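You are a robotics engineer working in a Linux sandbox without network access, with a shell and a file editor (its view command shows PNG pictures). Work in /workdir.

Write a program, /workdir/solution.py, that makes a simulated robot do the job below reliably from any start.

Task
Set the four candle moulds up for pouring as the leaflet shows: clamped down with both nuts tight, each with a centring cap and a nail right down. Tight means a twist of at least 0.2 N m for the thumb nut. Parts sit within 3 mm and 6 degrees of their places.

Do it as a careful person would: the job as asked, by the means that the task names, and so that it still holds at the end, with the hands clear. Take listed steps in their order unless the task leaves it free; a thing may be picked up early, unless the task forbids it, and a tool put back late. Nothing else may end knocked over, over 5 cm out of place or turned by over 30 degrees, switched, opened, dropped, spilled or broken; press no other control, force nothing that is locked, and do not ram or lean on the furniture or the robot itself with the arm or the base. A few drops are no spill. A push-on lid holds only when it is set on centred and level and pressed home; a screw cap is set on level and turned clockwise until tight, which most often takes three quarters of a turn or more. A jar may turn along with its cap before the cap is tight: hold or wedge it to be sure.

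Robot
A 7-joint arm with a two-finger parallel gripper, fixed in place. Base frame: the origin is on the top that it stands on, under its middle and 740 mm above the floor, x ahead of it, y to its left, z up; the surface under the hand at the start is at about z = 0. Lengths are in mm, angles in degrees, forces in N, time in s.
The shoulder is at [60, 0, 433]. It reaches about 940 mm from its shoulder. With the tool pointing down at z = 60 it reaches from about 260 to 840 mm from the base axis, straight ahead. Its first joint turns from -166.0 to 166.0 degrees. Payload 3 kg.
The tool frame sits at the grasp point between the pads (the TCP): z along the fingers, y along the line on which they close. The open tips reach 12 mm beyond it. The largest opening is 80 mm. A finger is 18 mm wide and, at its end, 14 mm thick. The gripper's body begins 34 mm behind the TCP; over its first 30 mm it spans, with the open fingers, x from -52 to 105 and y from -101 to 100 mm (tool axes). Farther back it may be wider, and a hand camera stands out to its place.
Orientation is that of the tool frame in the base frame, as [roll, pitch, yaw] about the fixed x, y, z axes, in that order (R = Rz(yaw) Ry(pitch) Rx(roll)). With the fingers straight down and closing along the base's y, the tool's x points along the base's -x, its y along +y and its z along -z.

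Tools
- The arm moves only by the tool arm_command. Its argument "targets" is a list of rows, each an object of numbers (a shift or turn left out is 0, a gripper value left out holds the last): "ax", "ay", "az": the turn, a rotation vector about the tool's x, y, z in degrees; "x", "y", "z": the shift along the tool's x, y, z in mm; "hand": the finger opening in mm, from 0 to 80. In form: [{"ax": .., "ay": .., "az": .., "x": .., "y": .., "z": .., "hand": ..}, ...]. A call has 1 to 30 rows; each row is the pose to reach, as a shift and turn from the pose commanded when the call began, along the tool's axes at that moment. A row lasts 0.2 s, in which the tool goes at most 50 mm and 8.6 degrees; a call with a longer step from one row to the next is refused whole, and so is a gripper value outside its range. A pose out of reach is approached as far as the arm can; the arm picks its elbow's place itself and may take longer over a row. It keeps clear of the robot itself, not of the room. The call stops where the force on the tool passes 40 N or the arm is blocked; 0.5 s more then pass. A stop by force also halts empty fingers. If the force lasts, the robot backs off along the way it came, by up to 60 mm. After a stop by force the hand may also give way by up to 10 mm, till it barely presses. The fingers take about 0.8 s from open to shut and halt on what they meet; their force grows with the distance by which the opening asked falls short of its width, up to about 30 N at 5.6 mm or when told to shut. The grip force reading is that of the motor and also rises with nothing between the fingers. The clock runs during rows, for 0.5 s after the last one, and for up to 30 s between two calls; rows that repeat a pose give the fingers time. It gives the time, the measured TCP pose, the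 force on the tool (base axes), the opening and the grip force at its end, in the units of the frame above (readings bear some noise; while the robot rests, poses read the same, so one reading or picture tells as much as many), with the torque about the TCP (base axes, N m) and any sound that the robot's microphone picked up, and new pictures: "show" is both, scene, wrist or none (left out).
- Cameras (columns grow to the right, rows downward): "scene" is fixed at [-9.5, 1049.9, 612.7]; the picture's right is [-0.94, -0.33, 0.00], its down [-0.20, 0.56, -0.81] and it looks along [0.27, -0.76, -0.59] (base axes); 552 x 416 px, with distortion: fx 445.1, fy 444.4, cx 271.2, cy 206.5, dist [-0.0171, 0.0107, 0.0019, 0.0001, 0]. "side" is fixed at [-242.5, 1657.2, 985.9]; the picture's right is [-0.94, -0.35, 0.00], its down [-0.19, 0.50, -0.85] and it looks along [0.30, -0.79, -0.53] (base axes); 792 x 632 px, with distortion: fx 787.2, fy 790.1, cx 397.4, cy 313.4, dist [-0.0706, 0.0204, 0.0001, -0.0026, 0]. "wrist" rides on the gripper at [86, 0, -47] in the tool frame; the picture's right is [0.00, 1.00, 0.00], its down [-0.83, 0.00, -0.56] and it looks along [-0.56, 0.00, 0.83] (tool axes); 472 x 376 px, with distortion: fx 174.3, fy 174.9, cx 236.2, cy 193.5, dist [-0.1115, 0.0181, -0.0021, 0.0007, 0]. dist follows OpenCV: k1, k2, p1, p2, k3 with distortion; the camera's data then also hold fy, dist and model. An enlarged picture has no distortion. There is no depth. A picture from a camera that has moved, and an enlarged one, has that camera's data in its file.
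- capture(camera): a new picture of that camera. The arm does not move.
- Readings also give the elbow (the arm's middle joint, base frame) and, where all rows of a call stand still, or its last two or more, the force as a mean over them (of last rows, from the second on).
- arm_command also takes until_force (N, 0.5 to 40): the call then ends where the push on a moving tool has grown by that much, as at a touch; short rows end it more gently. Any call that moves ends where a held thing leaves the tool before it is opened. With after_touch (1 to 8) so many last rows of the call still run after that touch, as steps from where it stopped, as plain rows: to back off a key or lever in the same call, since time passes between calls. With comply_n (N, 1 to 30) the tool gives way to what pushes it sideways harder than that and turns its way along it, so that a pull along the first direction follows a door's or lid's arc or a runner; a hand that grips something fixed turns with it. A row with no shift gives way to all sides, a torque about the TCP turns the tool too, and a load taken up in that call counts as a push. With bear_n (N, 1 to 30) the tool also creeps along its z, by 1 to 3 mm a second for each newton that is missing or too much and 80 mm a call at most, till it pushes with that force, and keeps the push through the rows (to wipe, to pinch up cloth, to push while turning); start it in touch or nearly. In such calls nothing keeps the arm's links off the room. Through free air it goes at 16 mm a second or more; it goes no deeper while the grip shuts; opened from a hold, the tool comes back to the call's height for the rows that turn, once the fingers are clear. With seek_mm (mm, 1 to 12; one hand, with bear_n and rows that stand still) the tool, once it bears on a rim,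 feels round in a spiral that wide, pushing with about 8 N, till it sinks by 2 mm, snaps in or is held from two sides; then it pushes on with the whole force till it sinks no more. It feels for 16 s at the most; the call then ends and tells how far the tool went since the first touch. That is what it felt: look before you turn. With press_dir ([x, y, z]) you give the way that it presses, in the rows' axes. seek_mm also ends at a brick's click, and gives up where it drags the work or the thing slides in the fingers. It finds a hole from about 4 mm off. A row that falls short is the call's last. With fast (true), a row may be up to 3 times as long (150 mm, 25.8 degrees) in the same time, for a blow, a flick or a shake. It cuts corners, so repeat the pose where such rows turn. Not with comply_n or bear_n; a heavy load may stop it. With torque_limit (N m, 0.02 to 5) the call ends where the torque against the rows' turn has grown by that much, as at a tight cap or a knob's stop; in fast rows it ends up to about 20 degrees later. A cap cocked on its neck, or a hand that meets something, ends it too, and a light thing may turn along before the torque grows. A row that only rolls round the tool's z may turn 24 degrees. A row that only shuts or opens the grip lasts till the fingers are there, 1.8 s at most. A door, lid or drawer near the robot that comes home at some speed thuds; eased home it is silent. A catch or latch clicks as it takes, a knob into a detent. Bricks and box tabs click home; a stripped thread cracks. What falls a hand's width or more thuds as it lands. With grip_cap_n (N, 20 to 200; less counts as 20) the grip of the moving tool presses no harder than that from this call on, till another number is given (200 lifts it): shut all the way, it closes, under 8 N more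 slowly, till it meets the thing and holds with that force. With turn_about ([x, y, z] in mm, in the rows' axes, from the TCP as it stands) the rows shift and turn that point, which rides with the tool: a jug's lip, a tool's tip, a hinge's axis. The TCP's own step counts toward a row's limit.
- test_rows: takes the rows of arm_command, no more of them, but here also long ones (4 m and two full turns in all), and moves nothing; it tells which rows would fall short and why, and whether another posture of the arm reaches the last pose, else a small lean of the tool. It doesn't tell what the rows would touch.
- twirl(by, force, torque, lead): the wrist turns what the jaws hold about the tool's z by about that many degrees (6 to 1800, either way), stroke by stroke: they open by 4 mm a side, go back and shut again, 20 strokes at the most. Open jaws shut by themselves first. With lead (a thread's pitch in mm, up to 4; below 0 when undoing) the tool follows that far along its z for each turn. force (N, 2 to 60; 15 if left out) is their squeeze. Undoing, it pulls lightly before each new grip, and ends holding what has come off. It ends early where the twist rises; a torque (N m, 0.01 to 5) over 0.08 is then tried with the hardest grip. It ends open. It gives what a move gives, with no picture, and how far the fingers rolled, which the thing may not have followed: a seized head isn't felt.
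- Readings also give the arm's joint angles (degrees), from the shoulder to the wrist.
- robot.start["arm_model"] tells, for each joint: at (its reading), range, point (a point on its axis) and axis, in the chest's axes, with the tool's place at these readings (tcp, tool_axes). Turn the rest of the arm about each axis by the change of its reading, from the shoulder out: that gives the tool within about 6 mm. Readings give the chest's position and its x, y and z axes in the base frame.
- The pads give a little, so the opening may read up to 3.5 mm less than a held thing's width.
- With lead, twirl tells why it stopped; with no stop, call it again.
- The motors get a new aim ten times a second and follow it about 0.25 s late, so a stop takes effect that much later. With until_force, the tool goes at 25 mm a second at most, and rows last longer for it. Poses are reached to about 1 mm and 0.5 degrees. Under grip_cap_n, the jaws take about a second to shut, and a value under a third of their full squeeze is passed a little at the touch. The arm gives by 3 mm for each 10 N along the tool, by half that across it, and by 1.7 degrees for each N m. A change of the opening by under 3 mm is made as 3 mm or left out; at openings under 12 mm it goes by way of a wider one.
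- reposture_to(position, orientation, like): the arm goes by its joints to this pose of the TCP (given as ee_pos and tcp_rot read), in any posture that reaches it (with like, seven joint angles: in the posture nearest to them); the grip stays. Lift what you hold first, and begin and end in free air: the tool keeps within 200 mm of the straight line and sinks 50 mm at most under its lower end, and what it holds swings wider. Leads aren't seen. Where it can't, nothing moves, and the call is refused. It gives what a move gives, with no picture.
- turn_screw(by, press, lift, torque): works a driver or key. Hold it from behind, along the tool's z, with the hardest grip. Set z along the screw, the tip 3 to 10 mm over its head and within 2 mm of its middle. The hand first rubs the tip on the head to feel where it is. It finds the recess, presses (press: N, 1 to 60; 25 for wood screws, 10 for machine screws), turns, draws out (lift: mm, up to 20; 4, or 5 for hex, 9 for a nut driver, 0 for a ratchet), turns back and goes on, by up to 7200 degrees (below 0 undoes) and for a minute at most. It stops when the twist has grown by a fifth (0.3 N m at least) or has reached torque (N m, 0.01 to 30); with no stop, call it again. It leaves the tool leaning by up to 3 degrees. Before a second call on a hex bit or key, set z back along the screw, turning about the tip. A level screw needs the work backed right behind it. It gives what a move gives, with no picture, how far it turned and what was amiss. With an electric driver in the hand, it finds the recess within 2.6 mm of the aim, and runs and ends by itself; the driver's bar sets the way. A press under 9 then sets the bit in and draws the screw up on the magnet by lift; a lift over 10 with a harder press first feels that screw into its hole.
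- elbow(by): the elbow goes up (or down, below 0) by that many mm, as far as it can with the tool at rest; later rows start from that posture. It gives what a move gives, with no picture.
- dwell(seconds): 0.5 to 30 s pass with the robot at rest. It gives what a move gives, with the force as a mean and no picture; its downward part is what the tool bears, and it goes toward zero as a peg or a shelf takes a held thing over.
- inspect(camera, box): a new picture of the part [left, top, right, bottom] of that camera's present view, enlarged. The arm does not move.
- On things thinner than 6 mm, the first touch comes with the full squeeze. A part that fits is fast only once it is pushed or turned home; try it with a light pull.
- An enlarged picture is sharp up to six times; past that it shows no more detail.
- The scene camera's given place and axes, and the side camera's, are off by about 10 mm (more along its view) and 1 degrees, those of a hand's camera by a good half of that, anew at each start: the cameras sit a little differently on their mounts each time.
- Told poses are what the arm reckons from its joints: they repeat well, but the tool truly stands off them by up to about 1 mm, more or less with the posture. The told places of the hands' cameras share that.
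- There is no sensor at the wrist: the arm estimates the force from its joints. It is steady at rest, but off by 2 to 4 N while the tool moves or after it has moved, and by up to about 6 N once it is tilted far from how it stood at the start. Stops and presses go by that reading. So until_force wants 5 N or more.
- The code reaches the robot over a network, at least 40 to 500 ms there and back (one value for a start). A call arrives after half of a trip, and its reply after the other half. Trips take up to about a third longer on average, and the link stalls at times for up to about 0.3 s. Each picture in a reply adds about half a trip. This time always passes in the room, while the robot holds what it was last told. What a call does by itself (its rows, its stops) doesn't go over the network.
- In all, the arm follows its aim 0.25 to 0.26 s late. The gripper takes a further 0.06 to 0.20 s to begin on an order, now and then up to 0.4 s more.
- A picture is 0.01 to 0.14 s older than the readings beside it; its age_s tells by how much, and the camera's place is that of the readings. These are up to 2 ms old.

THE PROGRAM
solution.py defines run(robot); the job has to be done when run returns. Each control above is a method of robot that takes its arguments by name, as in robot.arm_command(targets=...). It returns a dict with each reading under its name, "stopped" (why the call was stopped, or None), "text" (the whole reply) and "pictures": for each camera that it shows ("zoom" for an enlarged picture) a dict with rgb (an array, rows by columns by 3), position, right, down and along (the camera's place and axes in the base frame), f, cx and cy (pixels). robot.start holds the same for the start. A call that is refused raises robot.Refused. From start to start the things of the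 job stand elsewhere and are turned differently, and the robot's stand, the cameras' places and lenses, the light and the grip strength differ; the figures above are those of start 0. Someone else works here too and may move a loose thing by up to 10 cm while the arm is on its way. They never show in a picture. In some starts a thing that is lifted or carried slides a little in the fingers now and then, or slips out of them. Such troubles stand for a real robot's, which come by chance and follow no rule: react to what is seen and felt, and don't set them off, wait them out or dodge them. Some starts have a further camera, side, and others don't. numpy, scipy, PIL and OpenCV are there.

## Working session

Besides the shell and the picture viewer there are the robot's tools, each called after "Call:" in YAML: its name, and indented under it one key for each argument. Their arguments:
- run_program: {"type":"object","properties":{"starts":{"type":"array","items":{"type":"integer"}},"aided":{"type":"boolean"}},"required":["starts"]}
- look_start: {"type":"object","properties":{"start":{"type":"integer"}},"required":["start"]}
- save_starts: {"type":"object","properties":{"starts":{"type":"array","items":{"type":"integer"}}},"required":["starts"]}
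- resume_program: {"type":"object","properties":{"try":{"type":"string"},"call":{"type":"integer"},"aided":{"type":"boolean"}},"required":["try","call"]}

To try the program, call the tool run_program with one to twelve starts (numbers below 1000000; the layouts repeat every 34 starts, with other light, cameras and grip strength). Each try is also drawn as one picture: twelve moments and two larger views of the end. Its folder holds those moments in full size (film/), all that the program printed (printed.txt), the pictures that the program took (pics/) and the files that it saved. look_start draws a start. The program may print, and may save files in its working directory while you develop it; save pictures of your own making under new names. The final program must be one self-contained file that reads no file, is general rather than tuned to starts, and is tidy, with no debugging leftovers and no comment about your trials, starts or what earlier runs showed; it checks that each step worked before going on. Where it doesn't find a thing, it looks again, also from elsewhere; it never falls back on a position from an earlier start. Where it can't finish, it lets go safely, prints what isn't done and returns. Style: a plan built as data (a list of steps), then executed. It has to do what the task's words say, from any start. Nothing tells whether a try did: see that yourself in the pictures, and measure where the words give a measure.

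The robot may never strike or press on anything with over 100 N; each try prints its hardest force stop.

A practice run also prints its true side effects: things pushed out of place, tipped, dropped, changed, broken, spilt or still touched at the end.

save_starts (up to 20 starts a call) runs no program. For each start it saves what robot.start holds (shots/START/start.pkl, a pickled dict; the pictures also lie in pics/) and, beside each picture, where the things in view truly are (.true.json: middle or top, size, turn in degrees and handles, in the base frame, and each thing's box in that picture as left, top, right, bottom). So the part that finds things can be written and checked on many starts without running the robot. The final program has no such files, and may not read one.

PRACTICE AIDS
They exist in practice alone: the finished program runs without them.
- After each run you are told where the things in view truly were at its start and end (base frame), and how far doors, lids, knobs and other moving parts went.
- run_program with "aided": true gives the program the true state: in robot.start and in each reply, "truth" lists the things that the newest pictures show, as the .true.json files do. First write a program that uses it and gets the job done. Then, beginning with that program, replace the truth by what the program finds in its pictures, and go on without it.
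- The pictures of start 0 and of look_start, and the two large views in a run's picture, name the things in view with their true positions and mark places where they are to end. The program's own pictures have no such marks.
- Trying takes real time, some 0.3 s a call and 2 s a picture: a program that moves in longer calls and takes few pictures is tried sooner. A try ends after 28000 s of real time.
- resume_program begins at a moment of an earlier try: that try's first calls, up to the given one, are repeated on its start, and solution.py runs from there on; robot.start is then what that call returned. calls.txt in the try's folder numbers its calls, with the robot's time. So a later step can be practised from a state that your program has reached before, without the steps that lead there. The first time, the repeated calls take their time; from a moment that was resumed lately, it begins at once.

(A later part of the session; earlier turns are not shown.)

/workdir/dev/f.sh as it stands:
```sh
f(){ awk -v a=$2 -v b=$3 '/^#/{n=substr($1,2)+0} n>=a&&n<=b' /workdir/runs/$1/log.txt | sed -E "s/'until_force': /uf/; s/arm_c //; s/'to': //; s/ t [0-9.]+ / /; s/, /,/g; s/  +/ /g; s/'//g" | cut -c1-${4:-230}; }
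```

Call:
run_program:
  starts: [375,379,388,394,400,402,428,436,384,385,390,401]

```text
start 375: the program ran to its end; ended at 1380 s after 668 calls; force stops 0; side effects: none; picture: runs/033_start375/film.png
truly, at the start (base frame, mm): cooling plate middle [436.0, 89.0, 43.0], turned -133.0 degrees; single mould middle [356.0, -90.0, 43.0], turned -140.0 degrees; centring cap middle [296.0, -17.0, 21.0], turned -140.0 degrees; long nail middle [688.0, 298.0, 59.0], turned -136.0 degrees; single mould middle [293.0, -143.0, 43.0], turned -140.0 degrees; centring cap middle [232.0, -70.0, 21.0], turned -140.0 degrees; long nail middle [656.0, 266.0, 59.0], turned -136.0 degrees; single mould middle [417.0, -163.0, 43.0], turned -140.0 degrees; centring cap middle [169.0, -122.0, 21.0], turned -140.0 degrees; long nail middle [624.0, 235.0, 59.0], turned -136.0 degrees; single mould middle [354.0, -216.0, 43.0], turned -140.0 degrees; centring cap middle [230.0, -195.0, 21.0], turned -140.0 degrees; long nail middle [592.0, 203.0, 59.0], turned -136.0 degrees; clamp plate middle [715.0, 173.0, 25.0], turned -136.0 degrees; thumb nut middle [633.0, 353.0, 17.0], turned 2.0 degrees; thumb nut middle [528.0, 243.0, 17.0], turned -143.0 degrees
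truly, at the end (base frame, mm): cooling plate middle [435.0, 89.0, 43.0], turned -133.0 degrees; single mould middle [434.0, 141.0, 44.0], turned -94.0 degrees; centring cap middle [438.0, 37.0, 82.0], turned -132.0 degrees; long nail middle [383.0, 87.0, 64.0], turned -115.0 degrees; single mould middle [488.0, 90.0, 44.0], turned -104.0 degrees; centring cap middle [434.0, 141.0, 83.0], turned -133.0 degrees; long nail middle [438.0, 37.0, 64.0], turned -127.0 degrees; single mould middle [384.0, 87.0, 44.0], turned -83.0 degrees; centring cap middle [488.0, 91.0, 83.0], turned -132.0 degrees; long nail middle [434.0, 141.0, 64.0], turned -112.0 degrees; single mould middle [437.0, 37.0, 44.0], turned -78.0 degrees; centring cap middle [383.0, 87.0, 82.0], turned -135.0 degrees; long nail middle [488.0, 91.0, 64.0], turned -172.0 degrees; clamp plate middle [437.0, 89.0, 78.0], turned -133.0 degrees; thumb nut middle [374.0, 23.0, 76.0], turned -36.0 degrees; thumb nut middle [497.0, 154.0, 76.0], turned -175.0 degrees
#474 fit cap 1: the fingers didn't close on the cap
#490 fit cap 1: the cap isn't where it was
#668 The moulds are ready for pouring.

start 379: the program ran to its end; ended at 1406 s after 649 calls; force stops 0; side effects: none; picture: runs/033_start379/film.png
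truly, at the start (base frame, mm): cooling plate middle [424.0, 76.0, 43.0], turned -134.0 degrees; single mould middle [343.0, -78.0, 43.0], turned -1.0 degrees; centring cap middle [284.0, -27.0, 21.0], turned -135.0 degrees; long nail middle [681.0, 294.0, 59.0], turned -133.0 degrees; single mould middle [293.0, -152.0, 43.0], turned -135.0 degrees; centring cap middle [226.0, -85.0, 21.0], turned -135.0 degrees; long nail middle [650.0, 261.0, 59.0], turned -133.0 degrees; single mould middle [419.0, -161.0, 43.0], turned -135.0 degrees; centring cap middle [168.0, -143.0, 21.0], turned -135.0 degrees; long nail middle [620.0, 228.0, 59.0], turned -133.0 degrees; single mould middle [361.0, -219.0, 43.0], turned -135.0 degrees; centring cap middle [235.0, -210.0, 21.0], turned -135.0 degrees; long nail middle [589.0, 194.0, 59.0], turned -133.0 degrees; clamp plate middle [714.0, 171.0, 25.0], turned -133.0 degrees; thumb nut middle [642.0, 330.0, 17.0], turned 138.0 degrees; thumb nut middle [530.0, 230.0, 17.0], turned 106.0 degrees
truly, at the end (base frame, mm): cooling plate middle [423.0, 75.0, 43.0], turned -134.0 degrees; single mould middle [422.0, 128.0, 44.0], turned 62.0 degrees; centring cap middle [424.0, 23.0, 82.0], turned -133.0 degrees; long nail middle [371.0, 75.0, 64.0], turned -73.0 degrees; single mould middle [476.0, 76.0, 44.0], turned -87.0 degrees; centring cap middle [423.0, 128.0, 83.0], turned -133.0 degrees; long nail middle [424.0, 23.0, 64.0], turned -102.0 degrees; single mould middle [371.0, 74.0, 44.0], turned -74.0 degrees; centring cap middle [476.0, 76.0, 83.0], turned -130.0 degrees; long nail middle [423.0, 128.0, 64.0], turned -154.0 degrees; single mould middle [424.0, 23.0, 44.0], turned -82.0 degrees; centring cap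 middle [371.0, 75.0, 83.0], turned -135.0 degrees; long nail middle [476.0, 76.0, 64.0], turned 172.0 degrees; clamp plate middle [424.0, 75.0, 78.0], turned -134.0 degrees; thumb nut middle [360.0, 11.0, 76.0], turned 138.0 degrees; thumb nut middle [486.0, 140.0, 76.0], turned 97.0 degrees
#649 The moulds are ready for pouring.

start 388: the program ran to its end; ended at 1895 s after 709 calls; force stops 0; side effects: none; picture: runs/033_start388/film.png
truly, at the start (base frame, mm): cooling plate middle [264.0, -195.0, 43.0], turned 173.0 degrees; single mould middle [82.0, -264.0, 43.0], turned 177.0 degrees; centring cap middle [86.0, -169.0, 21.0], turned 177.0 degrees; long nail middle [588.0, -224.0, 59.0], turned -180.0 degrees; single mould middle [0.0, -260.0, 43.0], turned 177.0 degrees; centring cap middle [4.0, -165.0, 21.0], turned 177.0 degrees; long nail middle [543.0, -224.0, 59.0], turned -180.0 degrees; single mould middle [77.0, -359.0, 43.0], turned 177.0 degrees; centring cap middle [-78.0, -162.0, 21.0], turned 177.0 degrees; long nail middle [498.0, -224.0, 59.0], turned -180.0 degrees; single mould middle [-4.0, -355.0, 43.0], turned 177.0 degrees; centring cap middle [-82.0, -257.0, 21.0], turned 177.0 degrees; long nail middle [453.0, -224.0, 59.0], turned -180.0 degrees; clamp plate middle [520.0, -332.0, 25.0], turned 180.0 degrees; thumb nut middle [577.0, -179.0, 17.0], turned -44.0 degrees; thumb nut middle [471.0, -131.0, 17.0], turned -80.0 degrees
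truly, at the end (base frame, mm): cooling plate middle [264.0, -195.0, 43.0], turned 173.0 degrees; single mould middle [296.0, -236.0, 44.0], turned -162.0 degrees; centring cap middle [231.0, -154.0, 83.0], turned 174.0 degrees; long nail middle [231.0, -154.0, 64.0], turned -130.0 degrees; single mould middle [305.0, -163.0, 44.0], turned -99.0 degrees; centring cap middle [296.0, -236.0, 82.0], turned 174.0 degrees; long nail middle [222.0, -228.0, 64.0], turned -156.0 degrees; single mould middle [223.0, -228.0, 44.0], turned -140.0 degrees; centring cap middle [305.0, -163.0, 82.0], turned 173.0 degrees; long nail middle [305.0, -163.0, 64.0], turned -144.0 degrees; single mould middle [231.0, -154.0, 44.0], turned -100.0 degrees; centring cap middle [222.0, -228.0, 83.0], turned 172.0 degrees; long nail middle [296.0, -236.0, 64.0], turned -166.0 degrees; clamp plate middle [264.0, -196.0, 78.0], turned -7.0 degrees; thumb nut middle [353.0, -206.0, 76.0], turned 160.0 degrees; thumb nut middle [174.0, -185.0, 76.0], turned 171.0 degrees
#520 fit cap 1: the fingers didn't close on the cap
#536 fit cap 1: the cap isn't where it was
#709 The moulds are ready for pouring.

start 394: the program ran to its end; ended at 1520 s after 648 calls; force stops 0; side effects: none; picture: runs/033_start394/film.png
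truly, at the start (base frame, mm): cooling plate middle [394.0, -16.0, 43.0], turned -129.0 degrees; single mould middle [271.0, -139.0, 43.0], turned -88.0 degrees; centring cap middle [218.0, -83.0, 21.0], turned -140.0 degrees; long nail middle [611.0, 216.0, 59.0], turned -134.0 degrees; single mould middle [216.0, -208.0, 43.0], turned -140.0 degrees; centring cap middle [155.0, -135.0, 21.0], turned -140.0 degrees; long nail middle [580.0, 184.0, 59.0], turned -134.0 degrees; single mould middle [356.0, -229.0, 43.0], turned -70.0 degrees; centring cap middle [92.0, -188.0, 21.0], turned -140.0 degrees; long nail middle [548.0, 152.0, 59.0], turned -134.0 degrees; single mould middle [276.0, -281.0, 43.0], turned -140.0 degrees; centring cap middle [153.0, -261.0, 21.0], turned -140.0 degrees; long nail middle [517.0, 120.0, 59.0], turned -134.0 degrees; clamp plate middle [640.0, 92.0, 25.0], turned -134.0 degrees; thumb nut middle [556.0, 284.0, 17.0], turned -60.0 degrees; thumb nut middle [423.0, 186.0, 13.0], turned -136.0 degrees
truly, at the end (base frame, mm): cooling plate middle [393.0, -18.0, 43.0], turned -129.0 degrees; single mould middle [445.0, -13.0, 44.0], turned -39.0 degrees; centring cap middle [398.0, -70.0, 83.0], turned 48.0 degrees; long nail middle [341.0, -23.0, 64.0], turned -99.0 degrees; single mould middle [398.0, -70.0, 44.0], turned -116.0 degrees; centring cap middle [445.0, -14.0, 83.0], turned -127.0 degrees; long nail middle [387.0, 34.0, 64.0], turned -165.0 degrees; single mould middle [341.0, -24.0, 44.0], turned -66.0 degrees; centring cap middle [387.0, 34.0, 83.0], turned 51.0 degrees; long nail middle [398.0, -70.0, 64.0], turned -138.0 degrees; single mould middle [388.0, 34.0, 44.0], turned -107.0 degrees; centring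 cap middle [341.0, -23.0, 82.0], turned -130.0 degrees; long nail middle [445.0, -14.0, 64.0], turned -145.0 degrees; clamp plate middle [393.0, -18.0, 78.0], turned -129.0 degrees; thumb nut middle [336.0, -88.0, 76.0], turned -154.0 degrees; thumb nut middle [450.0, 52.0, 76.0], turned -151.0 degrees
#648 The moulds are ready for pouring.

start 400: the program ran to its end; ended at 1405 s after 680 calls; force stops 0; side effects: none; picture: runs/033_start400/film.png
truly, at the start (base frame, mm): cooling plate middle [415.0, 81.0, 43.0], turned -133.0 degrees; single mould middle [339.0, -83.0, 43.0], turned -133.0 degrees; centring cap middle [269.0, -19.0, 21.0], turned -133.0 degrees; long nail middle [681.0, 293.0, 59.0], turned -135.0 degrees; single mould middle [283.0, -144.0, 43.0], turned -133.0 degrees; centring cap middle [213.0, -79.0, 21.0], turned -133.0 degrees; long nail middle [649.0, 261.0, 59.0], turned -135.0 degrees; single mould middle [423.0, -151.0, 43.0], turned -22.0 degrees; centring cap middle [158.0, -140.0, 21.0], turned -133.0 degrees; long nail middle [617.0, 229.0, 59.0], turned -135.0 degrees; single mould middle [353.0, -208.0, 43.0], turned -133.0 degrees; centring cap middle [227.0, -204.0, 21.0], turned -133.0 degrees; long nail middle [585.0, 197.0, 59.0], turned -135.0 degrees; clamp plate middle [709.0, 168.0, 25.0], turned -135.0 degrees; thumb nut middle [623.0, 334.0, 17.0], turned 96.0 degrees; thumb nut middle [570.0, 236.0, 17.0], turned 26.0 degrees
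truly, at the end (base frame, mm): cooling plate middle [415.0, 82.0, 43.0], turned -133.0 degrees; single mould middle [412.0, 134.0, 44.0], turned -130.0 degrees; centring cap middle [417.0, 29.0, 83.0], turned -132.0 degrees; long nail middle [362.0, 79.0, 64.0], turned -57.0 degrees; single mould middle [467.0, 84.0, 44.0], turned -98.0 degrees; centring cap middle [413.0, 134.0, 83.0], turned -131.0 degrees; long nail middle [417.0, 29.0, 64.0], turned 157.0 degrees; single mould middle [363.0, 79.0, 44.0], turned -3.0 degrees; centring cap middle [467.0, 83.0, 83.0], turned -131.0 degrees; long nail middle [413.0, 133.0, 64.0], turned -112.0 degrees; single mould middle [417.0, 29.0, 44.0], turned -120.0 degrees; centring cap middle [362.0, 79.0, 83.0], turned -132.0 degrees; long nail middle [467.0, 83.0, 64.0], turned -154.0 degrees; clamp plate middle [415.0, 81.0, 78.0], turned -133.0 degrees; thumb nut middle [354.0, 15.0, 76.0], turned 132.0 degrees; thumb nut middle [476.0, 148.0, 76.0], turned -26.0 degrees
#487 fit cap 1: the fingers didn't close on the cap
#503 fit cap 1: the cap isn't where it was
#680 The moulds are ready for pouring.

start 402: the program ran to its end; ended at 1790 s after 714 calls; force stops 1, the hardest at 40 N; side effects: none; picture: runs/033_start402/film.png
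truly, at the start (base frame, mm): cooling plate middle [373.0, 10.0, 43.0], turned -133.0 degrees; single mould middle [292.0, -156.0, 43.0], turned -160.0 degrees; centring cap middle [206.0, -83.0, 21.0], turned -137.0 degrees; long nail middle [610.0, 222.0, 59.0], turned -135.0 degrees; single mould middle [212.0, -209.0, 43.0], turned -137.0 degrees; centring cap middle [147.0, -140.0, 21.0], turned -137.0 degrees; long nail middle [578.0, 190.0, 59.0], turned -135.0 degrees; single mould middle [337.0, -221.0, 43.0], turned -137.0 degrees; centring cap middle [87.0, -196.0, 21.0], turned -137.0 degrees; long nail middle [546.0, 158.0, 59.0], turned -135.0 degrees; single mould middle [277.0, -278.0, 43.0], turned -137.0 degrees; centring cap middle [152.0, -265.0, 21.0], turned -137.0 degrees; long nail middle [514.0, 126.0, 59.0], turned -135.0 degrees; clamp plate middle [638.0, 97.0, 25.0], turned -135.0 degrees; thumb nut middle [570.0, 274.0, 17.0], turned 145.0 degrees; thumb nut middle [471.0, 155.0, 17.0], turned 79.0 degrees
truly, at the end (base frame, mm): cooling plate middle [372.0, 10.0, 43.0], turned -133.0 degrees; single mould middle [371.0, 63.0, 44.0], turned -139.0 degrees; centring cap middle [320.0, 9.0, 82.0], turned 46.0 degrees; long nail middle [320.0, 9.0, 64.0], turned -89.0 degrees; single mould middle [425.0, 12.0, 44.0], turned -102.0 degrees; centring cap middle [426.0, 12.0, 83.0], turned -135.0 degrees; long nail middle [374.0, -42.0, 64.0], turned 159.0 degrees; single mould middle [321.0, 8.0, 44.0], turned -118.0 degrees; centring cap middle [371.0, 62.0, 83.0], turned -132.0 degrees; long nail middle [371.0, 62.0, 64.0], turned -172.0 degrees; single mould middle [374.0, -42.0, 44.0], turned -90.0 degrees; centring cap middle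 [374.0, -42.0, 82.0], turned -134.0 degrees; long nail middle [426.0, 12.0, 64.0], turned -156.0 degrees; clamp plate middle [373.0, 10.0, 78.0], turned -133.0 degrees; thumb nut middle [311.0, -55.0, 76.0], turned 6.0 degrees; thumb nut middle [434.0, 76.0, 76.0], turned 88.0 degrees
#520 fit cap 1: the fingers didn't close on the cap
#536 fit cap 1: the cap isn't where it was
#604 fit cap 4: the arm fell short on its way down
#714 The moulds are ready for pouring.

start 428: the program ran to its end; ended at 1372 s after 648 calls; force stops 0; side effects: none; picture: runs/033_start428/film.png
truly, at the start (base frame, mm): cooling plate middle [394.0, -16.0, 43.0], turned -129.0 degrees; single mould middle [271.0, -139.0, 43.0], turned -88.0 degrees; centring cap middle [218.0, -83.0, 21.0], turned -140.0 degrees; long nail middle [611.0, 216.0, 59.0], turned -134.0 degrees; single mould middle [216.0, -208.0, 43.0], turned -140.0 degrees; centring cap middle [155.0, -135.0, 21.0], turned -140.0 degrees; long nail middle [580.0, 184.0, 59.0], turned -134.0 degrees; single mould middle [356.0, -229.0, 43.0], turned -70.0 degrees; centring cap middle [92.0, -188.0, 21.0], turned -140.0 degrees; long nail middle [548.0, 152.0, 59.0], turned -134.0 degrees; single mould middle [276.0, -281.0, 43.0], turned -140.0 degrees; centring cap middle [153.0, -261.0, 21.0], turned -140.0 degrees; long nail middle [517.0, 120.0, 59.0], turned -134.0 degrees; clamp plate middle [640.0, 92.0, 25.0], turned -134.0 degrees; thumb nut middle [556.0, 284.0, 17.0], turned -60.0 degrees; thumb nut middle [423.0, 186.0, 13.0], turned -136.0 degrees
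truly, at the end (base frame, mm): cooling plate middle [393.0, -16.0, 43.0], turned -129.0 degrees; single mould middle [445.0, -12.0, 44.0], turned -37.0 degrees; centring cap middle [398.0, -69.0, 82.0], turned 51.0 degrees; long nail middle [341.0, -22.0, 64.0], turned -100.0 degrees; single mould middle [398.0, -69.0, 44.0], turned -103.0 degrees; centring cap middle [445.0, -11.0, 82.0], turned -129.0 degrees; long nail middle [388.0, 36.0, 64.0], turned 178.0 degrees; single mould middle [341.0, -22.0, 44.0], turned -62.0 degrees; centring cap middle [388.0, 36.0, 82.0], turned -130.0 degrees; long nail middle [398.0, -69.0, 64.0], turned -169.0 degrees; single mould middle [388.0, 35.0, 44.0], turned -122.0 degrees; centring cap middle [341.0, -22.0, 82.0], turned -129.0 degrees; long nail middle [445.0, -11.0, 64.0], turned -168.0 degrees; clamp plate middle [393.0, -18.0, 78.0], turned -130.0 degrees; thumb nut middle [336.0, -86.0, 76.0], turned 178.0 degrees; thumb nut middle [450.0, 53.0, 76.0], turned 159.0 degrees
#648 The moulds are ready for pouring.

start 436: the program ran to its end; ended at 1640 s after 691 calls; force stops 0; side effects: none; picture: runs/033_start436/film.png
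truly, at the start (base frame, mm): cooling plate middle [373.0, 10.0, 43.0], turned -133.0 degrees; single mould middle [292.0, -156.0, 43.0], turned -160.0 degrees; centring cap middle [206.0, -83.0, 21.0], turned -137.0 degrees; long nail middle [610.0, 222.0, 59.0], turned -135.0 degrees; single mould middle [212.0, -209.0, 43.0], turned -137.0 degrees; centring cap middle [147.0, -140.0, 21.0], turned -137.0 degrees; long nail middle [578.0, 190.0, 59.0], turned -135.0 degrees; single mould middle [337.0, -221.0, 43.0], turned -137.0 degrees; centring cap middle [87.0, -196.0, 21.0], turned -137.0 degrees; long nail middle [546.0, 158.0, 59.0], turned -135.0 degrees; single mould middle [277.0, -278.0, 43.0], turned -137.0 degrees; centring cap middle [152.0, -265.0, 21.0], turned -137.0 degrees; long nail middle [514.0, 126.0, 59.0], turned -135.0 degrees; clamp plate middle [638.0, 97.0, 25.0], turned -135.0 degrees; thumb nut middle [570.0, 274.0, 17.0], turned 145.0 degrees; thumb nut middle [471.0, 155.0, 17.0], turned 79.0 degrees
truly, at the end (base frame, mm): cooling plate middle [372.0, 10.0, 43.0], turned -133.0 degrees; single mould middle [373.0, -43.0, 44.0], turned -156.0 degrees; centring cap middle [319.0, 7.0, 82.0], turned 46.0 degrees; long nail middle [319.0, 7.0, 64.0], turned -82.0 degrees; single mould middle [424.0, 11.0, 44.0], turned -103.0 degrees; centring cap middle [424.0, 11.0, 83.0], turned -134.0 degrees; long nail middle [369.0, 62.0, 64.0], turned -141.0 degrees; single mould middle [319.0, 7.0, 44.0], turned -118.0 degrees; centring cap middle [373.0, -43.0, 83.0], turned -134.0 degrees; long nail middle [373.0, -43.0, 64.0], turned -125.0 degrees; single mould middle [370.0, 62.0, 44.0], turned -69.0 degrees; centring cap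 middle [369.0, 62.0, 82.0], turned -135.0 degrees; long nail middle [423.0, 11.0, 64.0], turned -132.0 degrees; clamp plate middle [372.0, 9.0, 78.0], turned -133.0 degrees; thumb nut middle [310.0, -56.0, 76.0], turned 33.0 degrees; thumb nut middle [433.0, 75.0, 76.0], turned 6.0 degrees
#544 fit cap 4: the arm fell short on its way down
#550 fit cap 4: the fingers didn't close on the cap
#566 fit cap 4: the cap isn't where it was
#691 The moulds are ready for pouring.

start 384: the program ran to its end; ended at 1648 s after 693 calls; force stops 0; side effects: none; picture: runs/033_start384/film.png
truly, at the start (base frame, mm): cooling plate middle [252.0, 272.0, 43.0], turned -88.0 degrees; single mould middle [341.0, 83.0, 43.0], turned 179.0 degrees; centring cap middle [226.0, 76.0, 21.0], turned -94.0 degrees; long nail middle [274.0, 588.0, 59.0], turned -90.0 degrees; single mould middle [314.0, -13.0, 43.0], turned -94.0 degrees; centring cap middle [220.0, -6.0, 21.0], turned -94.0 degrees; long nail middle [274.0, 543.0, 59.0], turned -90.0 degrees; single mould middle [415.0, 61.0, 43.0], turned -94.0 degrees; centring cap middle [213.0, -87.0, 21.0], turned -94.0 degrees; long nail middle [274.0, 498.0, 59.0], turned -90.0 degrees; single mould middle [409.0, -20.0, 43.0], turned -94.0 degrees; centring cap middle [327.0, -88.0, 21.0], turned 77.0 degrees; long nail middle [274.0, 453.0, 59.0], turned -90.0 degrees; clamp plate middle [382.0, 520.0, 25.0], turned -90.0 degrees; thumb nut middle [181.0, 568.0, 17.0], turned 63.0 degrees; thumb nut middle [212.0, 475.0, 17.0], turned -90.0 degrees
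truly, at the end (base frame, mm): cooling plate middle [252.0, 272.0, 43.0], turned -88.0 degrees; single mould middle [215.0, 308.0, 44.0], turned -138.0 degrees; centring cap middle [291.0, 237.0, 82.0], turned -89.0 degrees; long nail middle [218.0, 234.0, 64.0], turned -3.0 degrees; single mould middle [288.0, 311.0, 44.0], turned -34.0 degrees; centring cap middle [289.0, 311.0, 83.0], turned -89.0 degrees; long nail middle [291.0, 237.0, 64.0], turned -96.0 degrees; single mould middle [217.0, 234.0, 44.0], turned -47.0 degrees; centring cap middle [215.0, 308.0, 83.0], turned -87.0 degrees; long nail middle [215.0, 308.0, 64.0], turned -125.0 degrees; single mould middle [291.0, 236.0, 44.0], turned -43.0 degrees; centring cap middle [218.0, 234.0, 82.0], turned 92.0 degrees; long nail middle [289.0, 310.0, 64.0], turned -93.0 degrees; clamp plate middle [253.0, 272.0, 78.0], turned -88.0 degrees; thumb nut middle [256.0, 182.0, 76.0], turned -69.0 degrees; thumb nut middle [249.0, 362.0, 76.0], turned -95.0 degrees
#504 fit cap 1: the fingers didn't close on the cap
#520 fit cap 1: the cap isn't where it was
#693 The moulds are ready for pouring.

start 385: the program ran to its end; ended at 1612 s after 685 calls; force stops 0; side effects: none; picture: runs/033_start385/film.png
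truly, at the start (base frame, mm): cooling plate middle [262.0, 158.0, 43.0], turned -90.0 degrees; single mould middle [304.0, -16.0, 43.0], turned -94.0 degrees; centring cap middle [209.0, -10.0, 21.0], turned -94.0 degrees; long nail middle [274.0, 488.0, 59.0], turned -90.0 degrees; single mould middle [299.0, -98.0, 43.0], turned -94.0 degrees; centring cap middle [204.0, -92.0, 21.0], turned -94.0 degrees; long nail middle [274.0, 443.0, 59.0], turned -90.0 degrees; single mould middle [399.0, -23.0, 43.0], turned -94.0 degrees; centring cap middle [199.0, -174.0, 21.0], turned -94.0 degrees; long nail middle [274.0, 398.0, 59.0], turned -90.0 degrees; single mould middle [377.0, -108.0, 43.0], turned -26.0 degrees; centring cap middle [293.0, -180.0, 21.0], turned -94.0 degrees; long nail middle [274.0, 353.0, 59.0], turned -90.0 degrees; clamp plate middle [388.0, 394.0, 25.0], turned -87.0 degrees; thumb nut middle [170.0, 498.0, 10.0], turned 28.0 degrees; thumb nut middle [209.0, 326.0, 17.0], turned 41.0 degrees
truly, at the end (base frame, mm): cooling plate middle [263.0, 158.0, 43.0], turned -89.0 degrees; single mould middle [300.0, 196.0, 44.0], turned -65.0 degrees; centring cap middle [227.0, 120.0, 82.0], turned -89.0 degrees; long nail middle [227.0, 120.0, 64.0], turned -57.0 degrees; single mould middle [301.0, 122.0, 44.0], turned -48.0 degrees; centring cap middle [300.0, 195.0, 83.0], turned -89.0 degrees; long nail middle [226.0, 194.0, 64.0], turned -46.0 degrees; single mould middle [227.0, 121.0, 44.0], turned -67.0 degrees; centring cap middle [301.0, 121.0, 82.0], turned -88.0 degrees; long nail middle [301.0, 121.0, 64.0], turned -175.0 degrees; single mould middle [226.0, 195.0, 44.0], turned 20.0 degrees; centring cap middle [226.0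, 194.0, 83.0], turned -90.0 degrees; long nail middle [300.0, 195.0, 64.0], turned -98.0 degrees; clamp plate middle [264.0, 158.0, 78.0], turned 91.0 degrees; thumb nut middle [262.0, 248.0, 76.0], turned 58.0 degrees; thumb nut middle [265.0, 68.0, 76.0], turned 136.0 degrees
#515 fit cap 2: the fingers didn't close on the cap
#531 fit cap 2: the cap isn't where it was
#685 The moulds are ready for pouring.

start 390: the program ran to its end; ended at 1613 s after 674 calls; force stops 0; side effects: none; picture: runs/033_start390/film.png
truly, at the start (base frame, mm): cooling plate middle [253.0, 263.0, 43.0], turned -96.0 degrees; single mould middle [317.0, 89.0, 43.0], turned -92.0 degrees; centring cap middle [222.0, 92.0, 21.0], turned -92.0 degrees; long nail middle [274.0, 588.0, 59.0], turned -90.0 degrees; single mould middle [315.0, 7.0, 43.0], turned -92.0 degrees; centring cap middle [220.0, 10.0, 21.0], turned -92.0 degrees; long nail middle [274.0, 543.0, 59.0], turned -90.0 degrees; single mould middle [431.0, 92.0, 43.0], turned 28.0 degrees; centring cap middle [218.0, -72.0, 21.0], turned -92.0 degrees; long nail middle [274.0, 498.0, 59.0], turned -90.0 degrees; single mould middle [410.0, 5.0, 43.0], turned -92.0 degrees; centring cap middle [313.0, -75.0, 21.0], turned -92.0 degrees; long nail middle [274.0, 453.0, 59.0], turned -90.0 degrees; clamp plate middle [382.0, 520.0, 25.0], turned -90.0 degrees; thumb nut middle [211.0, 567.0, 17.0], turned -98.0 degrees; thumb nut middle [237.0, 424.0, 17.0], turned 84.0 degrees
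truly, at the end (base frame, mm): cooling plate middle [253.0, 263.0, 43.0], turned -95.0 degrees; single mould middle [220.0, 304.0, 44.0], turned -48.0 degrees; centring cap middle [214.0, 230.0, 83.0], turned -95.0 degrees; long nail middle [214.0, 230.0, 64.0], turned -35.0 degrees; single mould middle [293.0, 297.0, 44.0], turned -48.0 degrees; centring cap middle [294.0, 297.0, 83.0], turned -96.0 degrees; long nail middle [287.0, 223.0, 64.0], turned -135.0 degrees; single mould middle [213.0, 230.0, 44.0], turned 73.0 degrees; centring cap middle [220.0, 304.0, 83.0], turned -95.0 degrees; long nail middle [220.0, 304.0, 64.0], turned -88.0 degrees; single mould middle [287.0, 223.0, 44.0], turned -54.0 degrees; centring cap middle [287.0, 223.0, 82.0], turned -94.0 degrees; long nail middle [293.0, 298.0, 64.0], turned -119.0 degrees; clamp plate middle [254.0, 264.0, 78.0], turned -95.0 degrees; thumb nut middle [245.0, 173.0, 76.0], turned 66.0 degrees; thumb nut middle [261.0, 353.0, 76.0], turned 49.0 degrees
#674 The moulds are ready for pouring.

start 401: the program ran to its end; ended at 1623 s after 642 calls; force stops 0; side effects: none; picture: runs/033_start401/film.png
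truly, at the start (base frame, mm): cooling plate middle [262.0, 264.0, 43.0], turned -82.0 degrees; single mould middle [315.0, 82.0, 43.0], turned -90.0 degrees; centring cap middle [220.0, 82.0, 21.0], turned -90.0 degrees; long nail middle [274.0, 588.0, 59.0], turned -90.0 degrees; single mould middle [315.0, 0.0, 43.0], turned -90.0 degrees; centring cap middle [220.0, 0.0, 21.0], turned -90.0 degrees; long nail middle [274.0, 543.0, 59.0], turned -90.0 degrees; single mould middle [434.0, 95.0, 43.0], turned 25.0 degrees; centring cap middle [220.0, -82.0, 21.0], turned -90.0 degrees; long nail middle [274.0, 498.0, 59.0], turned -90.0 degrees; single mould middle [410.0, 0.0, 43.0], turned -90.0 degrees; centring cap middle [315.0, -82.0, 21.0], turned -90.0 degrees; long nail middle [274.0, 453.0, 59.0], turned -90.0 degrees; clamp plate middle [382.0, 520.0, 25.0], turned -90.0 degrees; thumb nut middle [170.0, 559.0, 11.0], turned -24.0 degrees; thumb nut middle [238.0, 425.0, 17.0], turned -47.0 degrees
truly, at the end (base frame, mm): cooling plate middle [262.0, 264.0, 43.0], turned -81.0 degrees; single mould middle [304.0, 233.0, 44.0], turned -64.0 degrees; centring cap middle [220.0, 296.0, 82.0], turned 97.0 degrees; long nail middle [231.0, 222.0, 64.0], turned -40.0 degrees; single mould middle [293.0, 306.0, 44.0], turned -49.0 degrees; centring cap middle [293.0, 307.0, 83.0], turned -82.0 degrees; long nail middle [220.0, 296.0, 64.0], turned -133.0 degrees; single mould middle [231.0, 222.0, 44.0], turned 94.0 degrees; centring cap middle [304.0, 233.0, 83.0], turned -82.0 degrees; long nail middle [304.0, 234.0, 64.0], turned -152.0 degrees; single mould middle [220.0, 295.0, 44.0], turned -68.0 degrees; centring cap middle [231.0, 222.0, 82.0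], turned -82.0 degrees; long nail middle [293.0, 306.0, 64.0], turned -89.0 degrees; clamp plate middle [263.0, 264.0, 78.0], turned -82.0 degrees; thumb nut middle [248.0, 353.0, 76.0], turned -44.0 degrees; thumb nut middle [275.0, 175.0, 76.0], turned -62.0 degrees
#642 The moulds are ready for pouring.
```

```bash
cd /workdir; . dev/f.sh; for x in "375 468 512" "388 514 556" "400 481 524" "384 498 540"; do set -- $x; echo "--- $1"; f 033_start$1 $2 $3 170 | grep -v -e repos -e sightings | head -16; done; echo; f 033_start436 538 610 170 | grep -v -e repos -e sightings| head -40
```

```text
--- 375
#468 {[0,0,-55,0,0,0]} [497.1,154.3,140.2] F [-1.6,-0.6,-1.9] w 38.1 0.1 [8,22,9,142,-12,16,12] 
#470 {[0,0,0,0,0,0,28]} [231.5,-194.9,142.1] F [-1.1,-0.9,-2.8] w 28.0 0.2 [-42,5,-8,170,-32,18,-13] 
 sight #471 0.87 [ 0. -0.2 -0.3 -0.1 0.4 -0.1] [ 230.7 -195.2 8.7 0.3 0.2 39.8]
#472 {uf9,[-27,-1,104,0,0,0]} [230.8,-195.7,34.6] F [-1.7,-0.5,-1.0] w 28.0 0.1 [-30,36,-20,159,-45,-2,2] 
#473 {[0,0,0,0,0,0,0]} [230.7,-195.7,34.7] F [-1.7,-0.4,-1.0] w 0.0 31.7 [-30,36,-20,159,-45,-2,2] 
#474 {[0,0,0,0,0,0,28]} [230.8,-195.7,34.6] F [-1.7,-0.4,-1.0] w 28.0 0.0 [-30,36,-20,159,-45,-2,2] 
!! fit cap 1: the fingers didnt close on the cap
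 grasp squar cap [ 231. -195. 20.] tilt 0 2 9s (lean 25,[0.3,-1.2,27.2,180.0,-25.0,105.0],14.5,0.0,2.3)
#475 {[29,0,-103,0,0,0]} [230.6,-195.6,142.4] F [-1.0,-0.9,-1.4] w 28.0 0.1 [-42,5,-8,170,-32,19,-14] 
 sight #477 0.01 [-1.8 -6.4 -0. 0. -0.2 4. ] [ 228.9 -201.6 9. 0.3 0.1 43.8]
#478 {[0,0,0,0,0,0,80]} [231.9,-196.0,142.7] F [-2.8,-0.8,-0.3] w 79.7 0.0 [-56,8,8,163,-12,34,-1] 
!! fit cap 1: the cap isnt where it was
 cand cap #500 8 1 12s 0.83 [ 303 -182 20] 0;
 cand cap #506 3 5 9s 0.72 [ 303 -182 20] 0;
 grasp squar cap [ 303. -182. 20.] tilt 0 2 9s (lean 14,[0.4,-0.7,26.4,180.0,15.0,-60.0],14.5,0.0,1.6)
#508 {[0,0,0,0,0,0,28]} [304.3,-182.3,141.6] F [-0.5,0.2,-1.6] w 27.0 0.0 [-37,9,0,162,-13,23,-187] 
--- 388
#516 {[0,0,0,0,0,0,28]} [-22.7,-290.5,142.5] F [0.1,-1.0,1.7] w 27.4 0.1 [-101,11,-1,158,-31,34,-13] 
 sight #517 0.90 [-0.5 -0. -0.2 0. 0.2 0.1] [ -24.2 -289.5 8.8 0.1 0.2 -29.1]
#518 {uf9,[-45,-1,97,0,0,0]} [-23.7,-290.1,35.4] F [0.8,1.1,1.9] w 27.4 0.1 [-97,34,-7,149,-42,20,-2] 
#519 {[0,0,0,0,0,0,0]} [-23.7,-290.1,35.5] F [0.8,1.2,1.8] w 0.0 19.7 [-97,34,-7,149,-42,20,-2] 
#520 {[0,0,0,0,0,0,28]} [-23.7,-290.1,35.5] F [0.5,1.1,1.5] w 28.1 0.1 [-97,34,-7,149,-42,20,-2] 
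!! fit cap 1: the fingers didnt close on the cap
 grasp squar cap [ -24. -290. 20.] tilt 0 2 38s (lean 25,[0.6,-1.1,27.2,180.0,-25.0,120.0],14.5,0.0,3.0)
#521 {[46,0,-97,0,0,0]} [-23.6,-289.7,142.8] F [-0.4,-0.4,0.2] w 28.1 0.1 [-100,11,-2,158,-30,34,-14] 
 sight #523 0.00 [-5.3 -9. 0. -0. 0. -4. ] [ -29.5 -298.5 9. 0.1 0.2 -33.1]
#524 {[0,0,0,0,0,0,80]} [-24.4,-290.9,142.5] F [-0.1,0.8,1.5] w 79.9 0.0 [-108,12,4,156,-12,38,-4] 
!! fit cap 1: the cap isnt where it was
 cand cap #546 8 1 13s 0.84 [ -47 -355 21] 0;
 cand cap #552 3 5 9s 0.89 [ -47 -355 20] 0;
 grasp squar cap [ -47. -355. 20.] tilt 0 2 29s (lean 25,[-0.9,0.9,27.2,180.0,-25.0,-45.0],14.5,0.0,2.9)
#554 {[0,0,0,0,0,0,28]} [-47.5,-356.7,142.9] F [-0.6,1.3,0.1] w 27.0 0.0 [-92,18,-11,144,-12,41,-16] 
 sight #555 0.88 [ 0.4 0.3 -0.1 0.1 0.1 0.3] [ -47. -355.1 8.9 -0.1 -0.1 149.3]
--- 400
#481 {[0,0,-56,0,0,0]} [475.2,147.7,139.7] F [0.7,0.0,0.6] w 37.5 0.1 [11,20,7,147,-11,14,10] 
#483 {[0,0,0,0,0,0,28]} [229.1,-204.6,142.6] F [0.3,0.9,2.1] w 27.5 0.0 [-24,9,-22,163,-8,33,-11] 
 sight #484 0.85 [ 0.3 -0.1 -0.1 0. 0.2 0.1] [ 227.8 -204. 8.9 0.3 0.1 47.4]
#485 {uf9,[-45,1,97,0,0,0]} [228.8,-203.9,36.0] F [0.2,0.8,0.8] w 27.5 0.2 [-30,34,-12,155,2,16,-16] 
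#486 {[0,0,0,0,0,0,0]} [228.8,-203.8,36.0] F [0.2,0.8,0.9] w 0.0 28.0 [-30,34,-12,155,2,16,-16] 
#487 {[0,0,0,0,0,0,28]} [228.8,-203.9,35.9] F [0.3,0.8,0.8] w 28.1 0.2 [-30,34,-12,155,2,16,-16] 
!! fit cap 1: the fingers didnt close on the cap
 grasp squar cap [ 228. -204. 20.] tilt 0 2 13s (lean 15,[0.5,-0.5,26.4,180.0,-15.0,135.0],14.5,0.0,2.4)
#488 {[46,0,-97,0,0,0]} [228.6,-204.2,142.6] F [-0.4,-1.2,0.4] w 28.1 0.1 [-23,9,-23,163,-8,33,-11] 
 sight #490 0.01 [-6.1 -5.8 -0.2 -0.3 0.6 -4.8] [ 221.5 -209.8 8.8 0.5 0.6 42.5]
#491 {[0,0,0,0,0,0,80]} [228.8,-204.2,142.1] F [0.4,-0.5,1.5] w 79.8 0.0 [-35,6,-16,169,-38,18,-17] 
!! fit cap 1: the cap isnt where it was
 cand cap #513 8 1 12s 0.83 [ 319 -225 20] 0;
 cand cap #519 3 5 10s 0.80 [ 319 -225 20] 0;
 grasp squar cap [ 319. -225. 20.] tilt 0 2 10s (lean 0,[0.0,0.0,24.5,-180.0,0.0,-150.0],14.5,0.0,1.5)
#521 {[0,0,0,0,0,0,28]} [318.8,-225.2,140.5] F [-0.4,-1.1,0.1] w 27.2 0.1 [-68,14,17,162,-38,6,-93] 
--- 384
#500 {[0,0,0,0,0,0,28]} [329.2,-88.3,142.5] F [0.7,1.7,-0.4] w 27.1 0.2 [13,11,-26,160,-3,35,-12] 
 sight #501 0.85 [ 0.4 0.4 -0.2 0.2 0.1 0.2] [328. -88. 8.8 0.2 0.1 76.9]
#502 {uf9,[-45,0,97,0,0,0]} [328.8,-88.2,36.0] F [1.9,1.2,0.3] w 27.1 0.0 [4,35,-13,152,9,19,-19] 
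#503 {[0,0,0,0,0,0,0]} [328.8,-88.3,35.9] F [1.1,1.2,0.0] w 0.0 16.3 [4,35,-13,152,9,19,-20] 
#504 {[0,0,0,0,0,0,28]} [328.8,-88.3,35.9] F [1.1,1.3,0.0] w 28.1 0.1 [4,35,-13,152,9,19,-20] 
!! fit cap 1: the fingers didnt close on the cap
 grasp squar cap [328. -88. 20.] tilt 0 2 25s (lean 25,[0.9,-0.9,27.2,180.0,-25.0,135.0],14.5,0.0,2.5)
#505 {[46,0,-96,0,0,0]} [328.2,-88.1,142.9] F [-1.3,1.4,-1.4] w 28.1 0.2 [12,11,-25,160,-3,35,-12] 
 sight #507 0.00 [-6.8 -5.9 -0.1 -0.3 -0. -4. ] [321.3 -93.9 8.9 0.1 0.3 72.9]
#508 {[0,0,0,0,0,0,80]} [329.0,-87.5,142.5] F [-1.2,0.1,-0.9] w 79.8 0.1 [-12,9,-2,162,-34,32,-13] 
!! fit cap 1: the cap isnt where it was
 cand cap #530 8 1 14s 0.84 [387 -43 20] 0;
 cand cap #536 3 5 11s 0.83 [386 -43 20] 0;
 grasp squar cap [386. -43. 20.] tilt 0 2 24s (lean 8,[0.4,-0.1,25.5,-180.0,-8.0,165.0],14.5,0.0,2.1)
#538 {[0,0,0,0,0,0,28]} [386.6,-43.0,140.8] F [-1.3,0.8,-1.4] w 27.8 0.1 [-8,11,-4,162,-38,11,-38] 
 sight #539 0.85 [-0. 0.4 -0. -0.1 0. -0.1] [386.4 -42.7 9. 0. 0.1 78.5]

#538 {[0,0,0,0,0,0,24]} [374.5,-44.0,98.5] F [1.0,-0.4,-0.8] w 24.0 0.2 [-20,24,4,148,34,40,10] 
#539 {[26,0,-37,0,0,0]} [373.8,-44.3,140.7] F [0.5,1.6,-2.3] w 24.0 0.2 [-19,16,2,150,31,45,14] 
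 let_go #540 0.81 [-0.1 -0. -0.4 0. -0. -0.2] [373.4 -43.1 70.8 -0. -0. 46.5]
== fit cap 4 #540 [306716,142732] cpu 339
 grasp squar cap [ 146. -140. 21.] tilt 0 2 6s (lean 45,[0.0,-2.1,27.1,180.0,-45.0,90.0],14.5,0.0,6.2)
#542 {[0,0,0,0,0,0,28]} [147.5,-141.9,143.1] F [1.9,0.1,-1.3] w 28.0 0.0 [-52,10,-2,165,-6,49,-1] 
 sight #543 0.78 [-0.2 -0. -0. 0.2 0.2 0.8] [ 146.2 -139.8 9. 0.3 -0.1 44.1]
#544 {uf9,[-75,0,76,1,0,-1]} [147.7,-141.4,104.8] F [0.7,-0.3,-0.9] w 28.0 0.1 [-51,20,-3,163,-7,42,-1] ["out of reach,approached as far as the arm can: row 9 (row 9: the
!! fit cap 4: the arm fell short on its way down
 grasp squar cap [ 146. -140. 20.] tilt 0 2 6s (lean 45,[-0.5,-2.0,27.1,180.0,-45.0,75.0],14.5,0.0,8.1)
#545 {[27,0,-27,0,0,0]} [147.4,-141.1,142.8] F [0.7,0.9,-3.3] w 28.0 0.1 [-51,10,-3,166,-6,49,-1] 
 sight #547 0.73 [ 0.1 0.1 0. 0.1 0. -0. ] [ 146.3 -139.7 9. 0.3 -0.2 44. ]
#548 {uf9,[-76,0,75,0,0,0]} [147.4,-141.5,36.1] F [0.7,-0.4,0.5] w 28.0 0.1 [-36,39,-13,155,27,36,-19] 
#549 {[0,0,0,0,0,0,0]} [147.4,-141.6,36.1] F [0.7,-0.4,0.4] w 0.0 25.0 [-36,39,-13,155,27,36,-19] 
#550 {[0,0,0,0,0,0,28]} [147.4,-141.6,36.1] F [0.8,-0.3,0.5] w 28.0 0.0 [-36,39,-13,155,27,36,-19] 
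!! fit cap 4: the fingers didnt close on the cap
 grasp squar cap [ 146. -140. 21.] tilt 0 2 7s (lean 45,[-26.0,-2.1,27.1,180.0,-45.0,90.0],14.5,-26.0,8.1)
#551 {[76,0,-75,0,0,0]} [146.7,-141.2,142.4] F [1.0,-0.4,-2.1] w 28.0 0.3 [-28,13,-28,165,11,50,-7] 
#553 {[0,0,0,0,0,0,80]} [128.8,-159.7,142.7] F [0.2,1.4,-0.8] w 79.0 0.0 [-78,12,16,164,-17,51,2] 
 sight #554 0.00 [-4.9 5.6 -0. 0.5 0.1 4. ] [ 141.4 -134. 9. 0.7 -0.4 48.1]
!! fit cap 4: the cap isnt where it was
 cand cap #576 8 1 13s 0.85 [ 127 -224 20] 0;
#582 {[6,0,-10,0,0,0]} [150.6,-304.5,142.5] F [0.5,-0.1,-2.4] w 79.0 0.1 [-76,16,2,149,-1,45,0] 
 cand cap #584 3 5 11s 0.82 [ 127 -224 20] 0;
 grasp squar cap [ 127. -224. 20.] tilt 0 2 7s (lean 24,[0.0,-1.3,27.2,180.0,-25.0,90.0],14.5,0.0,2.6)
#585 {[5,0,-10,0,0,0]} [211.7,-229.4,142.7] F [0.9,0.0,-1.8] w 79.0 0.1 [-51,10,2,161,-38,37,-11] 
#587 {[0,0,0,0,0,0,28]} [127.5,-224.7,142.2] F [2.4,-1.2,-0.7] w 27.4 0.1 [-78,6,7,168,-19,31,-3] 
 sight #588 0.81 [-0. -0.2 -0.2 0.3 0.3 -0.3] [ 126.9 -223.8 8.8 0.3 0.1 39.8]
#589 {uf9,[-45,0,97,0,0,0]} [127.5,-224.6,35.5] F [0.2,0.0,0.8] w 27.4 0.0 [-71,33,-4,158,-34,15,11] 
#590 {[0,0,0,0,0,0,0]} [127.5,-224.6,35.6] F [0.2,0.1,0.9] w 14.1 31.8 [-71,33,-4,158,-34,15,11] 
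#591 {[51,0,-108,0,0,0]} [127.1,-224.1,155.6] F [0.6,0.8,-2.6] w 14.1 32.3 [-78,2,7,168,-16,34,-5] 
 sight_load #592 0.60 [ 0.6 -0.1 0.2 0.4 0.2 0. ] [ 126.4 -223.7 128.7 0.5 -0.2 39.8]
 sight_load #592 0.60 [ 0.6 -0.1 0.1 0.3 0.1 0. ] [ 126.4 -223.8 128.6 0.4 -0.1 39.8]
 sight_load #594 0.78 [-0.3 -0.3 0.4 -0.1 -0.1 -0.1] [424.5 10.4 128.1 -0.1 0. 47. ]
 sight_assembly #594 0.72 n382 [-0.1 -0. 0.1 0. 0. -0.1] [372. 9. 0.1 0. 0. 46.8]
#595 {uf9,[-14,1,29,0,0,0]} [425.3,10.6,123.0] F [0.1,-0.3,-0.6] w 14.1 31.7 [-31,22,25,147,10,33,28] 
 sight_load #596 0.78 [-0.1 0.4 -0.3 0. -0. -0. ] [424.7 10.9 96.2 -0.1 0. 47. ]
 sight_assembly #596 0.68 n188 [ 0.3 0.4 -0. 0. 0. -0.1] [372. 9.5 -0. 0. 0. 46.8]
#597 {uf9,[-5,0,12,0,0,0]} [424.6,10.6,110.0] F [0.3,-0.1,0.5] w 14.1 32.1 [-30,25,24,147,9,31,28] 
#598 {uf7,[-6,0,14,0,0,0]} [424.7,10.8,97.5] F [0.8,0.3,1.3] w 14.1 31.8 [-29,27,23,146,8,30,29] stopped in row 10: touch 
```

```bash
cd /workdir && . dev/f.sh; for k in 375 379 394 400 402 428; do echo "--- $k"; n=$(grep '== fit cap 4' runs/033_start$k/log.txt | sed -E 's/.*#([0-9]+).*/\1/'); f 033_start$k $n $((n+22)) 200 | sed -n '/== fit cap 4/,/sight_load/p' | grep -v -e repos -e '== ' ; done
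```

```text
--- 375
--- 379
--- 394
--- 400
--- 402
--- 428
```

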